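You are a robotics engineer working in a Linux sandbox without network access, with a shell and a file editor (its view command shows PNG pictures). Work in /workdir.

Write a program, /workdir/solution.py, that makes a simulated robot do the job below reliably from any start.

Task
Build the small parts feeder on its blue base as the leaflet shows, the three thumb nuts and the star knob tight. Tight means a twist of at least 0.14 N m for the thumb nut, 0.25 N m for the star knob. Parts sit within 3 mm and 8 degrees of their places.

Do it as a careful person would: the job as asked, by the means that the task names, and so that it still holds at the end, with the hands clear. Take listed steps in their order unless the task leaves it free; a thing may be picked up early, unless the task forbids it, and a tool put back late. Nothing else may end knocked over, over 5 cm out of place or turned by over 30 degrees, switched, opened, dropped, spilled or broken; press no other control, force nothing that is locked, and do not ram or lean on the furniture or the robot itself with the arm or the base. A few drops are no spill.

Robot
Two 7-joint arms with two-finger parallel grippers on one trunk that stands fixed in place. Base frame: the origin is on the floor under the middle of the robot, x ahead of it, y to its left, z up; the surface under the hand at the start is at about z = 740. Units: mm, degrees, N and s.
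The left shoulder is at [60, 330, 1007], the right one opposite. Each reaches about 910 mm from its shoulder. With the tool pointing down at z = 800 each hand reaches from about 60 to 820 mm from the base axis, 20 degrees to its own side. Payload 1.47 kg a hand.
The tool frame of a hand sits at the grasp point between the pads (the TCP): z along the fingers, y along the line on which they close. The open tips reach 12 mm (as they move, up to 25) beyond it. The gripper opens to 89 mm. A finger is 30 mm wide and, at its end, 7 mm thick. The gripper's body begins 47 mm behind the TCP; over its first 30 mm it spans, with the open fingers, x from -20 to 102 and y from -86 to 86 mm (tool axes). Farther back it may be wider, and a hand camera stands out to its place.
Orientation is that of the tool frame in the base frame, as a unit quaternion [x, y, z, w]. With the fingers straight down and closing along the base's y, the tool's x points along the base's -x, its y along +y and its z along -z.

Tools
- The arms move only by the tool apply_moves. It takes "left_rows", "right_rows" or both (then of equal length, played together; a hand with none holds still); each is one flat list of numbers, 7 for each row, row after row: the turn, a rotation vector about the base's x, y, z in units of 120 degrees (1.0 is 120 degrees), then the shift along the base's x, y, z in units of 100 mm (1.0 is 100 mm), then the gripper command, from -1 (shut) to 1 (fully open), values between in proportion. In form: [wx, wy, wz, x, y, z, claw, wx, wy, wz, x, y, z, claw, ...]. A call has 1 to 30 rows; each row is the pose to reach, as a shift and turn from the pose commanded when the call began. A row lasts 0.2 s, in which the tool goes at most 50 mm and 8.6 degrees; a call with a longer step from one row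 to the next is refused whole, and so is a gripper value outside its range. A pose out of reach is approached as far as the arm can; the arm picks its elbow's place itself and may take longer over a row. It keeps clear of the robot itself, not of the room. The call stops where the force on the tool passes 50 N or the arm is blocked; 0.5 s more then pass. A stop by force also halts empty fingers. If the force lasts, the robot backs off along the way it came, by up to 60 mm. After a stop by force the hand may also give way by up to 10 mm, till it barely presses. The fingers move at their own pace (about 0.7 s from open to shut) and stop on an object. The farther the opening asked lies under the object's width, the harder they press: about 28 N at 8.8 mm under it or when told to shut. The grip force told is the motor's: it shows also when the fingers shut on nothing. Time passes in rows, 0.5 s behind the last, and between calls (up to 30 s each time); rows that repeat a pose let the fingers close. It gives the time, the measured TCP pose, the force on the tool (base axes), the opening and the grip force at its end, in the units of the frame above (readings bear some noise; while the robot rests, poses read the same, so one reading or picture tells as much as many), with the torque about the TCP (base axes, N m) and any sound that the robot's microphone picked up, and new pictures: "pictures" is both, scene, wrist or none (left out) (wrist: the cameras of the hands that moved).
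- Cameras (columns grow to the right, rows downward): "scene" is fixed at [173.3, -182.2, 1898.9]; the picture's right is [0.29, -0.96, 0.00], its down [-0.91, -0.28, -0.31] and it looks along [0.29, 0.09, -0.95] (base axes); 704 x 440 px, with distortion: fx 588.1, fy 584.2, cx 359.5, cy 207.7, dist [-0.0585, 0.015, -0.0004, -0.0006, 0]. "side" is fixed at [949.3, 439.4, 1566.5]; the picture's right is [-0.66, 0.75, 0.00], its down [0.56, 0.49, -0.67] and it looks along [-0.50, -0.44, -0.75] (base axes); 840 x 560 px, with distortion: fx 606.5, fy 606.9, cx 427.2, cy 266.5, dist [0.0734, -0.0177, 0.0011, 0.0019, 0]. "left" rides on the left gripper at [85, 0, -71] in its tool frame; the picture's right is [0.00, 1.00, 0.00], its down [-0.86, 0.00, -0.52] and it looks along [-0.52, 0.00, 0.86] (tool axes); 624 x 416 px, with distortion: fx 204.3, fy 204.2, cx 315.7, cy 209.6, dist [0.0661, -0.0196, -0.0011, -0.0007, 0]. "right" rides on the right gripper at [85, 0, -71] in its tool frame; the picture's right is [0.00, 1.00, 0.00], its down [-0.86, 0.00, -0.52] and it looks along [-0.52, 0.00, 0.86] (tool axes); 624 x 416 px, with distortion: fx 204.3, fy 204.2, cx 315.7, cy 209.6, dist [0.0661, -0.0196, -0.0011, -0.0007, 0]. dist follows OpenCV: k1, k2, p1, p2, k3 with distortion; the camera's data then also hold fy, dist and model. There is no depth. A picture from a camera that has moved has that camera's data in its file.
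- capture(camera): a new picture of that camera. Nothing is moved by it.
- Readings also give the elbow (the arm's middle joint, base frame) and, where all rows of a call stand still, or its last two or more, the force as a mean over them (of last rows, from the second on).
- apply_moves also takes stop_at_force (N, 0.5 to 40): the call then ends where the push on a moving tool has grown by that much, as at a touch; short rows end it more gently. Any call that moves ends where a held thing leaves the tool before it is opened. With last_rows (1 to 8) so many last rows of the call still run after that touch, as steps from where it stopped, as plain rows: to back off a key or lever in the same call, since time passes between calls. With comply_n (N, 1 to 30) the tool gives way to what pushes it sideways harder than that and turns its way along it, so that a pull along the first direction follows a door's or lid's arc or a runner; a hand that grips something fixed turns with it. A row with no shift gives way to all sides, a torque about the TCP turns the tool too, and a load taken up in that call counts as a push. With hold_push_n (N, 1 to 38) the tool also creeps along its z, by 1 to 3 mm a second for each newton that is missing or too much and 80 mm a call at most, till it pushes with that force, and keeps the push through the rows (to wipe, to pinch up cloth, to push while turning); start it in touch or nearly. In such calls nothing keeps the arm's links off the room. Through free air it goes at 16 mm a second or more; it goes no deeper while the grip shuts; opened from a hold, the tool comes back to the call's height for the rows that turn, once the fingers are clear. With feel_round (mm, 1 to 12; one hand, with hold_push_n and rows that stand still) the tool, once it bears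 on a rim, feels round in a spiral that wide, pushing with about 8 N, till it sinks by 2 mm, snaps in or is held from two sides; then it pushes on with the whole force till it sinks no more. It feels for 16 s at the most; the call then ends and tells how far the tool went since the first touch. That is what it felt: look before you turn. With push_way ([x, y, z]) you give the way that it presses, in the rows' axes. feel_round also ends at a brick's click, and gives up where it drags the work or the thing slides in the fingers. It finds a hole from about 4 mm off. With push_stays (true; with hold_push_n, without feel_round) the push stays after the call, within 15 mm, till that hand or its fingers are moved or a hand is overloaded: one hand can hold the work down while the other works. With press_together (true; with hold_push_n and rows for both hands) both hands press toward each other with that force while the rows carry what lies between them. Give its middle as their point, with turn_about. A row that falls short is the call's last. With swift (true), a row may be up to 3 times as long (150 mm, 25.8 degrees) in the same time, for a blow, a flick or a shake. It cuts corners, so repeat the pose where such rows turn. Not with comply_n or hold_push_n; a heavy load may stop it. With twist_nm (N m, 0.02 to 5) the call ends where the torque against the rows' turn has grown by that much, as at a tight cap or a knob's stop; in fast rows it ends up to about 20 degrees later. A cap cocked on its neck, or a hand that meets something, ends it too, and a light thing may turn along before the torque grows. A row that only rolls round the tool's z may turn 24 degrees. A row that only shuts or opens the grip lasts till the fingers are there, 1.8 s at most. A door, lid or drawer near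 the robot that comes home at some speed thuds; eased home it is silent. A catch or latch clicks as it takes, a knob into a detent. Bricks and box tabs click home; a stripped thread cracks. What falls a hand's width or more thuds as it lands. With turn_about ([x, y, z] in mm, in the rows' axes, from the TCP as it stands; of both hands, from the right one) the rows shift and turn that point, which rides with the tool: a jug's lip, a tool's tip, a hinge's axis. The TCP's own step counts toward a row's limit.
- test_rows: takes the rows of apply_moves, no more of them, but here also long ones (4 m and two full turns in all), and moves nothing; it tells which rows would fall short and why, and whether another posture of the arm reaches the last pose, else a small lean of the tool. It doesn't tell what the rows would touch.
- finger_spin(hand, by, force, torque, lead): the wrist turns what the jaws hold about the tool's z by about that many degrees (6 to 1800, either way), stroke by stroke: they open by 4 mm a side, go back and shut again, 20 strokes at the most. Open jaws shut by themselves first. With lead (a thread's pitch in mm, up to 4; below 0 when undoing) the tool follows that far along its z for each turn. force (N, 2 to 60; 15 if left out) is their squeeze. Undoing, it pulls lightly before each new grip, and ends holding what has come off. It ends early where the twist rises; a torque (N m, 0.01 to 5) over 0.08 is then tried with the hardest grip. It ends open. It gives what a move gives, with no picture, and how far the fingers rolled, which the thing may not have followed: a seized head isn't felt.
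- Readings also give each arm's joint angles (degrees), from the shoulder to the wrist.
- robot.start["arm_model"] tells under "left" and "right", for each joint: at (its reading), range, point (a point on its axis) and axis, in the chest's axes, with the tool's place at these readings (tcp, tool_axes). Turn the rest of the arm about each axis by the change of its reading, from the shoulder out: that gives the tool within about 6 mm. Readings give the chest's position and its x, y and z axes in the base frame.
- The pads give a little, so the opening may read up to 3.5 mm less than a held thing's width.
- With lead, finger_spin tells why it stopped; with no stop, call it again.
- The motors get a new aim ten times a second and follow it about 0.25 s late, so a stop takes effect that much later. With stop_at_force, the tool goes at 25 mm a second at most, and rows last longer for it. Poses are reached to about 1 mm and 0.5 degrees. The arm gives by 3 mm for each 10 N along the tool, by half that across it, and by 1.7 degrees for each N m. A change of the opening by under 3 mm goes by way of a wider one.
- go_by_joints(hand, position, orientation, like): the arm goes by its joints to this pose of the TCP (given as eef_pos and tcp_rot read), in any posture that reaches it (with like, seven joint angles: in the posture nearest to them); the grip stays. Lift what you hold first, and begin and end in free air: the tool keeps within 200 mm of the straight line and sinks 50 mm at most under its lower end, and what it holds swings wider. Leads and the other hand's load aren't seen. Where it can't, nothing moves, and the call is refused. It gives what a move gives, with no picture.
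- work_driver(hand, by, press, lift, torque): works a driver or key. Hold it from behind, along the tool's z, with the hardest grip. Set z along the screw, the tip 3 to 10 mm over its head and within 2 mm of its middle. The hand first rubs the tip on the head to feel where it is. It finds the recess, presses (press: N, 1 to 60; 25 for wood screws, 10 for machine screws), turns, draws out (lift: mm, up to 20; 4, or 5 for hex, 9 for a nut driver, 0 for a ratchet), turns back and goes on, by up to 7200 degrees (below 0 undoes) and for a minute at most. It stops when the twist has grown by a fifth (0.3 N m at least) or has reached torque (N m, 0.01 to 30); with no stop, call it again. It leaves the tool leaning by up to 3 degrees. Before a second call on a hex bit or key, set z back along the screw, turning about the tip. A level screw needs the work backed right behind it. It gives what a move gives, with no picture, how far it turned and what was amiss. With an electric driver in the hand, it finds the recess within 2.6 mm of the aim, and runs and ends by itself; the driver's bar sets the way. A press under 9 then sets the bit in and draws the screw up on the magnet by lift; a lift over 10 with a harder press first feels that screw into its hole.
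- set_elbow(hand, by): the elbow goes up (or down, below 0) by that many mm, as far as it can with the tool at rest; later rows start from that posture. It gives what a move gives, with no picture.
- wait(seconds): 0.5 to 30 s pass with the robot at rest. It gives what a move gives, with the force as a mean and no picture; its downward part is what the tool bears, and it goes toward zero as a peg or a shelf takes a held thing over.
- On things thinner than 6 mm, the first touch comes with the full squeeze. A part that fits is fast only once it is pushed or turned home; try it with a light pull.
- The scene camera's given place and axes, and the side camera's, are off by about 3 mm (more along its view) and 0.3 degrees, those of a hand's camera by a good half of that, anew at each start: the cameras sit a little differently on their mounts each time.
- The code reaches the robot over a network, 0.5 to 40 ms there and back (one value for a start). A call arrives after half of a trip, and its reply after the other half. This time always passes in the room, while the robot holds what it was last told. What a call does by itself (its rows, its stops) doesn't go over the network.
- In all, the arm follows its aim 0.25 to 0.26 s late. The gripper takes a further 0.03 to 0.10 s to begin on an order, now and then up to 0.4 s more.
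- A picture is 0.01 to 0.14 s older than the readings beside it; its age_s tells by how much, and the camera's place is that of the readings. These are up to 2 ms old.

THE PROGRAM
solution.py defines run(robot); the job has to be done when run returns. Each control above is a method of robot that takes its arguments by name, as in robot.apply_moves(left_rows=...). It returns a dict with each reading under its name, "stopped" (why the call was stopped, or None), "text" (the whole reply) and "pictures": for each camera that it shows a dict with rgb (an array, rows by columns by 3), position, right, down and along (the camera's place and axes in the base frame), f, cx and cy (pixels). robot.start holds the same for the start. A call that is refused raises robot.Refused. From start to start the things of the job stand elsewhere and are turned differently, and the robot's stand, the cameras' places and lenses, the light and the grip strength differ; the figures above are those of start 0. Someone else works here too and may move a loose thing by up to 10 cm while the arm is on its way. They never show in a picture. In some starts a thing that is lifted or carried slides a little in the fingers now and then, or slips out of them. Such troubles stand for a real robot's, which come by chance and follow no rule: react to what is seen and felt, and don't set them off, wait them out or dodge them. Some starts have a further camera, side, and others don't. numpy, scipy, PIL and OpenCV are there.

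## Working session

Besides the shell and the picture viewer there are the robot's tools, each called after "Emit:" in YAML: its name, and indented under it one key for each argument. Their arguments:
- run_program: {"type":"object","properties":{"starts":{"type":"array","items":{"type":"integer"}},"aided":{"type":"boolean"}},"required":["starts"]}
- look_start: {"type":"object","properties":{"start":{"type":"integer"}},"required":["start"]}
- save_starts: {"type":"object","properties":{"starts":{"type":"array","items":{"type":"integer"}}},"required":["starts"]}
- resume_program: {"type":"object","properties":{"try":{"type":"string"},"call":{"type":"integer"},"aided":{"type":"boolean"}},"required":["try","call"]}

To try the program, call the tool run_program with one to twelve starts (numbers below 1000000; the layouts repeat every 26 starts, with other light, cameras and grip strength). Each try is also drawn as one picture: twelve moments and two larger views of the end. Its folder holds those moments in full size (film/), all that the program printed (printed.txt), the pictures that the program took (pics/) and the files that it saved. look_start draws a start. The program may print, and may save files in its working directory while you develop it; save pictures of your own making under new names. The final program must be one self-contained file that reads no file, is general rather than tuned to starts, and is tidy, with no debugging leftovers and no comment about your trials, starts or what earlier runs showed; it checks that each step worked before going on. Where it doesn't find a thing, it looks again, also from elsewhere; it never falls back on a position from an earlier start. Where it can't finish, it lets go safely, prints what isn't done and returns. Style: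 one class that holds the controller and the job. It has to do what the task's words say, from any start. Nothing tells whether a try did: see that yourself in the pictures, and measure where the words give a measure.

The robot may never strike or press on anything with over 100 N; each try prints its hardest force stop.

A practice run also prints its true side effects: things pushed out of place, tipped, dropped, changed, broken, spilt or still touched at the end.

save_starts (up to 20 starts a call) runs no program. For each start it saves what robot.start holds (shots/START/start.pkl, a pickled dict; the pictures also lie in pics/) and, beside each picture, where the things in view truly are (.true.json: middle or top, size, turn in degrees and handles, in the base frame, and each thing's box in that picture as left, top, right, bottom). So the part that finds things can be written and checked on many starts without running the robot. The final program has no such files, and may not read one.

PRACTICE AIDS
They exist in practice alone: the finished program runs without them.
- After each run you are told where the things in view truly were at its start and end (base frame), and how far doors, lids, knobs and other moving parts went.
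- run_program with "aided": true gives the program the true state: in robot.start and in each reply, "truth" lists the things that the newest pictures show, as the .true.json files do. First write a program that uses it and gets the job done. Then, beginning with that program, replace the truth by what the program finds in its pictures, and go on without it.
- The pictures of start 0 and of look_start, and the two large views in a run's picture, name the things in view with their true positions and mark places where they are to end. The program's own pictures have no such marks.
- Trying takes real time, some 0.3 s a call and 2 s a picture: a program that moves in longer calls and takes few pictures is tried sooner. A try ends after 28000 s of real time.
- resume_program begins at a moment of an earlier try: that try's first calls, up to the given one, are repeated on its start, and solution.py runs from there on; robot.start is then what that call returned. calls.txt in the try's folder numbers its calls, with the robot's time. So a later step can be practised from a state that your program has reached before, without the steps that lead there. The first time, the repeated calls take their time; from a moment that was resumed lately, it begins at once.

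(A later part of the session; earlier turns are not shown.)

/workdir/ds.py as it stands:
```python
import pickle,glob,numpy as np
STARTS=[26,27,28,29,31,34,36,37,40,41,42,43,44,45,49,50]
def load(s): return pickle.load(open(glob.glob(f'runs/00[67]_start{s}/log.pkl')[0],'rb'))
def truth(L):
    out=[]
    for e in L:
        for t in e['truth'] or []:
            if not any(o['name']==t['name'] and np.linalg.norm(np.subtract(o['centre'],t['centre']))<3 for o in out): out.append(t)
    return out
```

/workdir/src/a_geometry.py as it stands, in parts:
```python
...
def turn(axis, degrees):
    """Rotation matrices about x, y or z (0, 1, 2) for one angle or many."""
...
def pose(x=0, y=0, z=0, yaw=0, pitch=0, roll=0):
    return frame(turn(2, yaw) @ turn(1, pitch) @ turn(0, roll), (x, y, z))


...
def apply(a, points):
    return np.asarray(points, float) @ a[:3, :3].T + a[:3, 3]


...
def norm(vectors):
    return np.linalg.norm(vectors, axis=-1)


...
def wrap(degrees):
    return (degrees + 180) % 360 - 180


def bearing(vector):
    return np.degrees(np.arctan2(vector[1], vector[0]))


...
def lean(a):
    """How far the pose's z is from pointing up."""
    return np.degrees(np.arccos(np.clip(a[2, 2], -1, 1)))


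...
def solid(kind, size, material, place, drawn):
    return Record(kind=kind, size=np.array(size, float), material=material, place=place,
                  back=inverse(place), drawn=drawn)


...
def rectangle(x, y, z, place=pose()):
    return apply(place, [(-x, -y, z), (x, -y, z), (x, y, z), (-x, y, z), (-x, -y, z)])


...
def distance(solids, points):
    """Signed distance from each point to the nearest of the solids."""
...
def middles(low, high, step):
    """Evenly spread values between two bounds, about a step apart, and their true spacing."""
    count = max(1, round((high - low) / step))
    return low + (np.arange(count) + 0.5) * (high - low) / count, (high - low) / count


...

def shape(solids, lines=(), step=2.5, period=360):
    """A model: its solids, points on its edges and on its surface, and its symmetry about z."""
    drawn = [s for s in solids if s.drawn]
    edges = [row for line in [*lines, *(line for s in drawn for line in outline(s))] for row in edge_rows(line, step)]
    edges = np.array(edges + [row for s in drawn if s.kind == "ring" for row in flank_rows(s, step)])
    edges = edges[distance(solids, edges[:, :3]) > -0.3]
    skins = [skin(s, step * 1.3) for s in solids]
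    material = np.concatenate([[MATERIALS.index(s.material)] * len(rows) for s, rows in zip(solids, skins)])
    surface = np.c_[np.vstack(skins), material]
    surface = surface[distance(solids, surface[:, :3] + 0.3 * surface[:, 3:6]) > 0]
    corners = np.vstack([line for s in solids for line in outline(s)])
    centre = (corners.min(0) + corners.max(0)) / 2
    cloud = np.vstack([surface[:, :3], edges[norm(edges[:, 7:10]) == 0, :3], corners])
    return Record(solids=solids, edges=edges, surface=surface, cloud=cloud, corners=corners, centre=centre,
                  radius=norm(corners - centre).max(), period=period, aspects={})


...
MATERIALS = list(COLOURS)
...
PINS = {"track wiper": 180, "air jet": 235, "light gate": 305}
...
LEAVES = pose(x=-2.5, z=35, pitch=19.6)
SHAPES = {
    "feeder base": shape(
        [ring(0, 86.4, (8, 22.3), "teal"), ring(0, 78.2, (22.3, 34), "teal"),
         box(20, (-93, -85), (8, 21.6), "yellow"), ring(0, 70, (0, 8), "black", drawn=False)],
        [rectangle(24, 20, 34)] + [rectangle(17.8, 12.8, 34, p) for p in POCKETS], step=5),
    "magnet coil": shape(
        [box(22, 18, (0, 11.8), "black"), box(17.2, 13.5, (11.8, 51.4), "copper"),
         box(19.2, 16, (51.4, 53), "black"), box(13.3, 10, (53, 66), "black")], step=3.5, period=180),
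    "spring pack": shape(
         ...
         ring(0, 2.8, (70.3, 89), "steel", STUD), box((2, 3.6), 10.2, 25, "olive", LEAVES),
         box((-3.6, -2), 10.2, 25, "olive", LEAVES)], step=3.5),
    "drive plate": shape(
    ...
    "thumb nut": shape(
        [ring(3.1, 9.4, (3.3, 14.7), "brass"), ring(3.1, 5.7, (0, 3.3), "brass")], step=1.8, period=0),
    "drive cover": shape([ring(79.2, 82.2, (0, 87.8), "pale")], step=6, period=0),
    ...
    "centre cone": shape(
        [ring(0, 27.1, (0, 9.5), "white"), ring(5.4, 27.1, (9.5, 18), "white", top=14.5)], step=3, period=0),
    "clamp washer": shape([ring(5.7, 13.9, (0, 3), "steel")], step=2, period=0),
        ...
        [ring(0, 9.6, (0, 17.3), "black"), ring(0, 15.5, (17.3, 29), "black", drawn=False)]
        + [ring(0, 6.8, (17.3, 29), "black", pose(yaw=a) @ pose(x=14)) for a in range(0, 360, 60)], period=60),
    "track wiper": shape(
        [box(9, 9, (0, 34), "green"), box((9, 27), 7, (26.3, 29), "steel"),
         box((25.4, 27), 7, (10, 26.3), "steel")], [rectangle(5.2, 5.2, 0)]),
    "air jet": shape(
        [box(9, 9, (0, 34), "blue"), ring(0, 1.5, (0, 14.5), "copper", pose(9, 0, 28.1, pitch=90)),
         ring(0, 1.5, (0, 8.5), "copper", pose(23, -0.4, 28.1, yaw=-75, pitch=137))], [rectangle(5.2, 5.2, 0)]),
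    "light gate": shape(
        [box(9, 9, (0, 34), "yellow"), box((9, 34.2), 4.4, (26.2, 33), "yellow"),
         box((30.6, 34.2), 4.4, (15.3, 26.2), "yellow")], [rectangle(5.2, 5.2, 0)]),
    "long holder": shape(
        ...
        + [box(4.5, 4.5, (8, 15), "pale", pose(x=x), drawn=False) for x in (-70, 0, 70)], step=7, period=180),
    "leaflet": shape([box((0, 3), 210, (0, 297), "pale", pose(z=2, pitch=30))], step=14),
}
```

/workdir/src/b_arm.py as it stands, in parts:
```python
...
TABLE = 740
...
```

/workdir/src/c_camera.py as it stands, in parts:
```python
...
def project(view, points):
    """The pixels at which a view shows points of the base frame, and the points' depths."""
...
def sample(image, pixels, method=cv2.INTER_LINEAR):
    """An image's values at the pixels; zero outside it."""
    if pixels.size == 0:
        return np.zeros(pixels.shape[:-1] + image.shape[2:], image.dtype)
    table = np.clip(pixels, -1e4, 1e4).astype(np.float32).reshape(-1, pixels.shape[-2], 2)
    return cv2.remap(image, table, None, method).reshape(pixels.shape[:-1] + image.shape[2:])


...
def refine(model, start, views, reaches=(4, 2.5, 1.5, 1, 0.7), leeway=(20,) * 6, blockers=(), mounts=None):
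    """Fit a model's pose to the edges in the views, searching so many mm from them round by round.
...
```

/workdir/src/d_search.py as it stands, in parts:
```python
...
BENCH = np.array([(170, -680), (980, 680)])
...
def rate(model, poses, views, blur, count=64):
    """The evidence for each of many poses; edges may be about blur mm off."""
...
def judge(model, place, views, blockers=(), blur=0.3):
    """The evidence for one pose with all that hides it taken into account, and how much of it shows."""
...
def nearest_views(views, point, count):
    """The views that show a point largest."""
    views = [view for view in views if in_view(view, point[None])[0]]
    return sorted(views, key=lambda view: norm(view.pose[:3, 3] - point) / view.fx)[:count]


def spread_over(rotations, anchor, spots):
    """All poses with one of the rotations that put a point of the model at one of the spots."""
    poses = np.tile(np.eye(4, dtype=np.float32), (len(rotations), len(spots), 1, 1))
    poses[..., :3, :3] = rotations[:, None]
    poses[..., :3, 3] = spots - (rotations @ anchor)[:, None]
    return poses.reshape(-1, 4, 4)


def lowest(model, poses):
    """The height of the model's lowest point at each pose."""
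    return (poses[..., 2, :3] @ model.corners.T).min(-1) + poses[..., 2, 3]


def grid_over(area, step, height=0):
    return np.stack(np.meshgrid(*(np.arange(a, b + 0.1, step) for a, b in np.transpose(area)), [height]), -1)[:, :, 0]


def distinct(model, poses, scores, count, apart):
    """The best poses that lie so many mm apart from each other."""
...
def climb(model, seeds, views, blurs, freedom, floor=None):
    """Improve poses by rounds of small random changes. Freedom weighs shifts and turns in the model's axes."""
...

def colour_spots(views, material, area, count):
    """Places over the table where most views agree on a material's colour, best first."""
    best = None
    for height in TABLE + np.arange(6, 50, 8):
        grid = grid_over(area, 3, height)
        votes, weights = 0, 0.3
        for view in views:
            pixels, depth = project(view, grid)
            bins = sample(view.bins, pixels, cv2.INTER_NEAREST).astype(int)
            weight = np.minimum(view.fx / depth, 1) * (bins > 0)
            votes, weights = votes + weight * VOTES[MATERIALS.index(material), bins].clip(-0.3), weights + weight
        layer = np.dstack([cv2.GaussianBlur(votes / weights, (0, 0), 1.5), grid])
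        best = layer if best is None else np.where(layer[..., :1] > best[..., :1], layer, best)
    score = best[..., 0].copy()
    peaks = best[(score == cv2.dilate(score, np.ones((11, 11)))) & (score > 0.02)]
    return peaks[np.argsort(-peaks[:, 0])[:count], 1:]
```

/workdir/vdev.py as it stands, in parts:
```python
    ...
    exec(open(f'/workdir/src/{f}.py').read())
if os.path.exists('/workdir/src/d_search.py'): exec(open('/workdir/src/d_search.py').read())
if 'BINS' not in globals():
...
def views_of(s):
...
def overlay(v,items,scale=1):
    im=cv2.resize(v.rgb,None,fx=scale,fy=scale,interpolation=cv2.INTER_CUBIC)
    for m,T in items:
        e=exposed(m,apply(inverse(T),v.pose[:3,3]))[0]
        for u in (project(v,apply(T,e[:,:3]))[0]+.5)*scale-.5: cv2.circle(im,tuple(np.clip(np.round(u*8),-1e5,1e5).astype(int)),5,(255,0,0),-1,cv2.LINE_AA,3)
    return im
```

View /workdir/v/a.png

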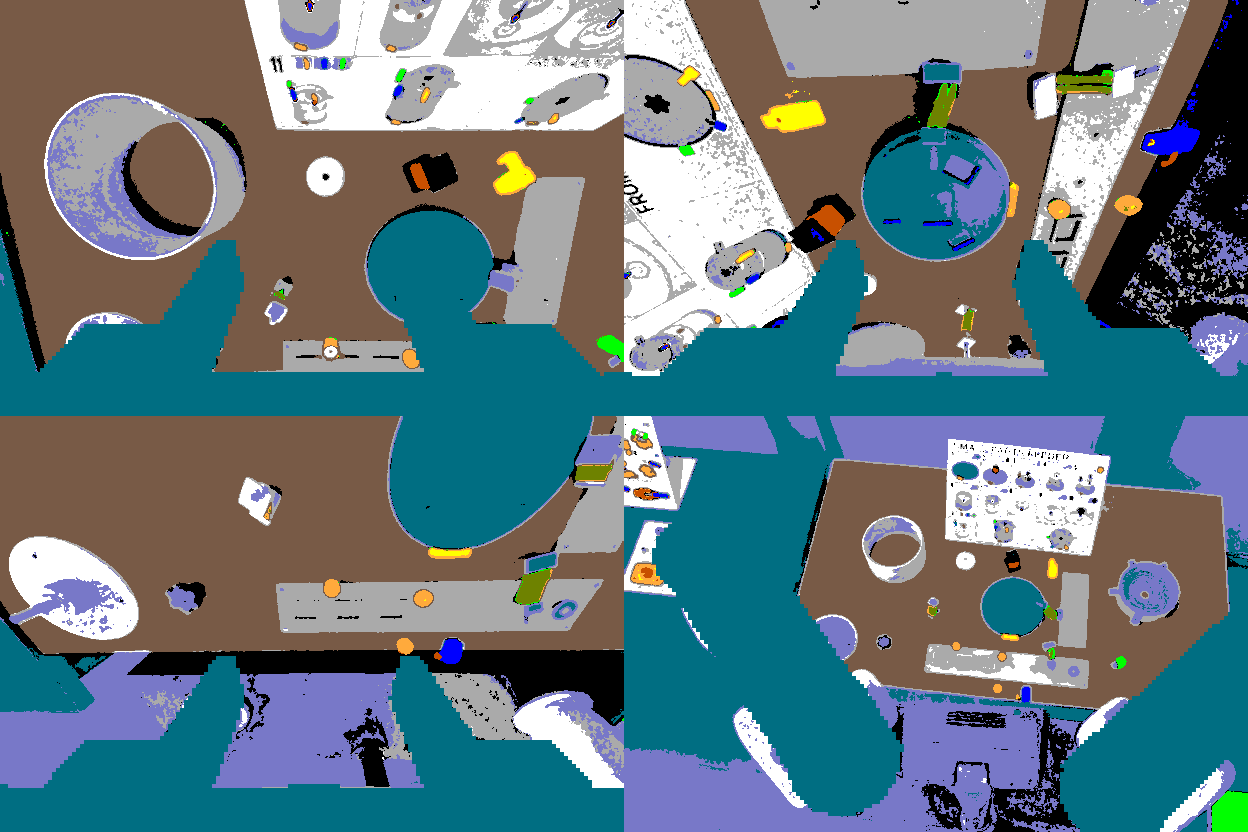

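```bash
cd /workdir && export OMP_NUM_THREADS=1 OPENBLAS_NUM_THREADS=1; python3 - <<'E'
s=open('src/a_geometry.py').read()
s=s.replace('''def shape(solids, lines=(), step=2.5, period=360):
    """A model: its solids, points on its edges and on its surface, and its symmetry about z."""''','''def shape(solids, lines=(), step=2.5, period=360, mark=None):
    """A model: its solids, points on its edges and on its surface, the angle about z after which
    it looks the same, and the material by whose colour it is spotted."""''')
s=s.replace("period=period, aspects={})","period=period, mark=mark, aspects=None)")
s=s.replace("step=3.5, period=180),","step=3.5, period=180, mark=\"copper\"),")
s=s.replace('''"olive", LEAVES)], step=3.5),''','''"olive", LEAVES)], step=3.5, mark="olive"),''')
s=s.replace("step=1.8, period=0),","step=1.8, period=0, mark=\"brass\"),")
s=s.replace("step=3, period=0),","step=3, period=0, mark=\"white\"),")
s=s.replace("period=60),","period=60, mark=\"black\"),")
for k,c in (('(10, 26.3), "steel")], [rectangle(5.2, 5.2, 0)]','green'),('pitch=137))], [rectangle(5.2, 5.2, 0)]','blue'),('(15.3, 26.2), "yellow")], [rectangle(5.2, 5.2, 0)]','yellow')):
    assert k in s; s=s.replace(k,k+f', mark="{c}"')
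s=s.replace('210, (0, 297), "pale"','210, (0, 297), "white"')
open('src/a_geometry.py','w').write(s)
s=open('src/d_search.py').read()
i=s.index('def colour_spots')
s=s[:i]+'''def colour_layer(views, material, grid):
    """How far the views agree that the points of a grid have a material's colour."""
    votes, weights = 0, 0.3
    for view in views:
        pixels, depth = project(view, grid)
        bins = sample(view.bins, pixels, cv2.INTER_NEAREST).astype(int)
        weight = np.minimum(view.fx / depth, 1) * (bins > 0)
        votes, weights = votes + weight * VOTES[MATERIALS.index(material), bins].clip(-0.3), weights + weight
    return cv2.GaussianBlur(votes / weights, (0, 0), 1.5)


def table_span(views):
    """The near right and the far left corner of the table."""
    grid = grid_over(BENCH, 5, TABLE)
    bare = (colour_layer(views, "table", grid) > 0.05).astype(np.uint8)
    spots = grid[cv2.morphologyEx(bare, cv2.MORPH_OPEN, np.ones((5, 5))) > 0][:, :2]
    return np.array([spots.min(0), spots.max(0)])


def attitudes(model, tumbled):
    """Rotations to try for a thing that stands upright, or that may have fallen over."""
    step = min(900 / model.radius, 22.5)
    if not tumbled:
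        return turn(2, middles(0, model.period or 1, step)[0])
    leans = [turn(1, a) for a in range(0, 181 if model.period < 360 else 360, 30 if model.period else 45)]
    leans += [turn(0, a) for a in (60, 90, 120, -60, -90, -120) if model.period >= 180]
    return np.array([turn(2, yaw) @ rotation for yaw in middles(0, 360, step)[0] for rotation in leans])


def likely_spots(model, views, area, others, count):
    """The point of a model that is searched for, and the likeliest places for it."""
    if model.mark:
        marked = model.surface[model.surface[:, 7] == MATERIALS.index(model.mark)]
        anchor = np.average(marked[:, :3], 0, marked[:, 6])
        grids = np.array([grid_over(area, 3, TABLE + height) for height in range(6, 50, 8)])
        layers = np.array([colour_layer(views, model.mark, grid) for grid in grids])
        best = layers.max(0)
        peaks = (layers == best) & (best == cv2.dilate(best, np.ones((13, 13)))) & (best > 0.02)
        spots = grids[peaks][np.argsort(-layers[peaks])]
    else:
        anchor, step = model.centre, np.clip(model.radius / 9, 4, 14)
        heights = (2, 10, 16) if model.radius < 20 else (0,)
        grid = np.vstack([grid_over(area, step, TABLE + anchor[2] + z).reshape(-1, 3) for z in heights])
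        rotations = attitudes(model, False)[::3] if model.radius > 115 else np.eye(3)[None]
        poses = spread_over(rotations, anchor, grid)
        poses = distinct(model, poses, rate(model, poses, views, step * 0.4, 12), 4 * count, model.radius / 3)
        spots = poses[:, :3, :3] @ anchor + poses[:, :3, 3]
    return anchor, spots[distance(others, spots) > 3][:count]


def polish(model, place, views, blockers=(), reaches=(3, 2, 1.5, 1, 0.7)):
    """Refine a loose thing's pose, and set it level if it stands."""
    spin = 15 if model.period else 0.01
    if model.radius < 60:
        place = refine(model, place, views, reaches, (8, 8, 8, 15, 15, spin), blockers)
    if lean(place) > 9:
        return place
    place = pose(*apply(place, model.centre), yaw=bearing(place[:, 0])) @ pose(*-model.centre)
    return refine(model, place, views, reaches, (8, 8, 8, 0.3, 0.3, spin), blockers)


def find_at(model, anchor, spot, views, others):
    """The best pose for a model whose anchor is near a spot."""
    views = nearest_views(views, spot, 7)
    small = model.radius < 60
    step = np.clip(model.radius / 7, 4, 12)
    window = grid_over(np.outer((-1, 1), (1, 1)) * step * (1 + (model.radius > 35)), step).reshape(-1, 3)
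    poses = spread_over(attitudes(model, bool(model.mark)), anchor, spot + window)
    if model.mark:
        poses[:, 2, 3] += np.maximum(TABLE + 2 - lowest(model, poses), TABLE + 9 - lowest(model, poses)).clip(max=0)
        poses[:, 2, 3] += (TABLE + 1 - lowest(model, poses)).clip(0)
    seeds = distinct(model, poses, rate(model, poses, views, step * 0.5, 24), 14 if small else 6, step * 1.2)
    freedom = (1, 1, 1, 1, 1, 1) if model.mark else (1, 1, small, 0, 0, 1)
    seeds, scores = climb(model, seeds, views, step * np.array([0.5, 0.4, 0.3, 0.2]), freedom, TABLE - 1)
    places = [polish(model, seed, views, others) for seed in distinct(model, seeds, scores, 4, 3)]
    ratings = [judge(model, place, views, others) for place in places]
    best = np.argmax([total for total, _ in ratings])
    return places[best], ratings[best][0] / (ratings[best][1] + 0.3)
'''
open('src/d_search.py','w').write(s)
E
cat > ev.py <<'E'
from vdev import *
import pickle
O={**pickle.load(open('boot0.pkl','rb')),**pickle.load(open('boot1.pkl','rb'))}
ORDER=[('feeder base',1),('leaflet',1),('drive cover',1),('feeder bowl',1),('drive plate',1),('long holder',1),('short holder',1),('magnet coil',1),('spring pack',3),('light gate',1),('track wiper',1),('air jet',1),('thumb nut',3),('centre cone',1),('star knob',1),('clamp washer',1)]
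def placed(m,T): return [solid(s.kind,s.size,s.material,T@s.place,False) for s in m.solids]
for s in map(int,sys.argv[1:]):
    V,T=views_of(s)
    for v in V: v.pose=v.given@O[s]['mounts'][v.camera]
    area=table_span(V);others=[];found=[];line=f'{s} {area.tolist()} ';t00=time.time()
    for n,k in ORDER:
        m=SHAPES[n];t0=time.time()
        anchor,spots=likely_spots(m,V,area,others,k+2);t1=time.time()
        near=lambda p:[o for o in others if norm(o.place[:3,3]-p)<norm(o.size)+150]
        c=sorted([find_at(m,anchor,p,V,near(p)) for p in spots],key=lambda c:-c[1]);keep=[]
        for P,q in c:
            if all(norm(apply(P,m.centre)-apply(K,m.centre))>m.radius*.6 for K,_ in keep): keep.append((P,q))
        line+=f'\n  {n}: '
        for P,q in keep[:k]:
            others+=placed(m,P);found.append((n,P,q));ctr=apply(P,m.centre)
            tt=[t for t in T if t['name'].endswith(n)]
            if tt:
                t=min(tt,key=lambda t:norm(ctr-t['centre']));e=norm(ctr-t['centre'])
                dy=wrap((bearing(P[:,0])-t['yaw']-180*(n in PINS))*360/m.period)*m.period/360 if m.period and t['tilt']<20 else 0
                line+=f'q{q:.2f} e{e:.1f} t{lean(P):.0f}/{t["tilt"]} y{dy:.0f}'+(' BAD' if e>(8 if n=='feeder bowl' else 3) or abs(lean(P)-t['tilt'])>8 or abs(dy)>6 else '')+'; '
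            else: line+=f'q{q:.2f} {ctr.round(1)} {bearing(P[:,0]):.1f} t{lean(P):.0f}; '
        line+=f' next {[round(float(q),2) for P,q in keep[k:]]} ({t1-t0:.1f}+{time.time()-t1:.1f}s)'
    print(line,round(time.time()-t00),flush=True)
    pickle.dump(found,open(f'v/found{s}.pkl','wb'))
    geo.wr(f'v/f{s}.png',overlay(V[0],[(SHAPES[n],P) for n,P,q in found],2))
E
(python3 ev.py 40 & python3 ev.py 43; wait)
```

```text
40 [[215.0, -620.0], [900.0, 570.0]] 
  feeder base: q1.95 e0.4 t0/0 y0;  next [] (1.5+4.0s)
  leaflet: q1.02 [728.3 -27.4 873.1] -1.3 t0;  next [-0.1] (14.1+1.6s)
  drive cover: q1.64 e1.5 t0/0 y0;  next [0.43] (0.8+2.1s)
  feeder bowl: q1.25 e2.1 t0/0 y-0;  next [0.34, -0.2] (3.1+6.5s)
  drive plate: q1.61 e2.0 t0/0 y43 BAD;  next [0.61] (1.7+3.0s)
  long holder: q1.29 [291.3 -29.3 747.9] -0.1 t0;  next [] (13.1+4.2s)
  short holder: q1.26 [ 476.1 -197.9  747. ] 0.2 t0;  next [0.72] (3.4+2.7s)
  magnet coil: q1.59 e1.2 t0/0 y-0;  next [-0.13] (0.8+2.2s)
  spring pack: q1.33 e1.1 t77/76 y0; q1.06 e0.8 t52/53 y0; q0.75 e1.5 t0/0 y-1;  next [] (0.6+5.0s)
  light gate: q1.68 e1.4 t31/31 y0;  next [-0.02, -0.02] (1.0+3.8s)
  track wiper: q1.35 e1.3 t0/0 y2;  next [] (0.6+1.4s)
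  air jet: q1.52 e1.7 t89/90 y0;  next [] (0.8+1.6s)
  thumb nut: q1.38 e4.3 t170/0 y0 BAD; q1.38 e4.5 t173/0 y0 BAD; q1.28 e4.9 t179/0 y0 BAD;  next [0.02] (0.6+5.4s)
  centre cone: q1.97 e0.9 t0/0 y0;  next [0.96, 0.67] (0.9+3.7s)
  star knob: q0.90 [317.5 301.5 756.1] 58.6 t0;  next [0.74, 0.71] (0.9+6.6s)
  clamp washer:  next [] (11.5+0.0s) 109
43 [[215.0, -680.0], [895.0, 515.0]] 
  feeder base: q1.91 e0.2 t0/0 y-0;  next [] (1.7+4.5s)
  leaflet: q0.91 [ 711.8 -101.9  873.1] -1.5 t0;  next [0.07] (14.8+2.7s)
  drive cover: q1.74 e1.3 t0/0 y0;  next [0.57] (1.1+2.3s)
  feeder bowl: q1.01 e2.0 t0/0 y-7 BAD;  next [0.25] (2.5+5.8s)
  drive plate: q1.32 e1.2 t0/0 y-8 BAD;  next [0.59] (1.9+3.0s)
  long holder: q1.37 [290.9 -80.5 747.6] -0.1 t0;  next [] (13.9+4.0s)
  short holder: q1.07 [ 488.3 -247.9  747.7] -179.8 t0;  next [0.74] (3.3+2.6s)
  magnet coil: q1.43 e1.6 t0/0 y-1;  next [] (0.8+2.9s)
  spring pack: q0.84 e1.8 t0/0 y-1; q0.80 e1.0 t91/90 y0; q0.46 e2.6 t0/0 y1;  next [] (1.0+7.3s)
  light gate: q1.50 e2.3 t30/31 y0;  next [-0.06, -0.19] (0.9+5.0s)
  track wiper: q0.98 e2.0 t90/88 y0;  next [] (0.9+1.9s)
  air jet: q1.39 e2.1 t179/0 y0 BAD;  next [] (0.8+1.9s)
  thumb nut: q1.39 e4.2 t174/0 y0 BAD; q1.20 e4.4 t163/0 y0 BAD; q1.15 e2.6 t82/90 y0;  next [0.14] (0.8+5.6s)
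  centre cone: q1.92 e1.4 t0/0 y0;  next [0.0] (0.8+4.0s)
  star knob: q1.10 [396.6 153.5 755.2] -126.7 t0;  next [0.8, 0.76] (0.9+6.2s)
  clamp washer: q0.17 e285.7 t0/0 y0 BAD;  next [] (9.9+1.2s) 117
```

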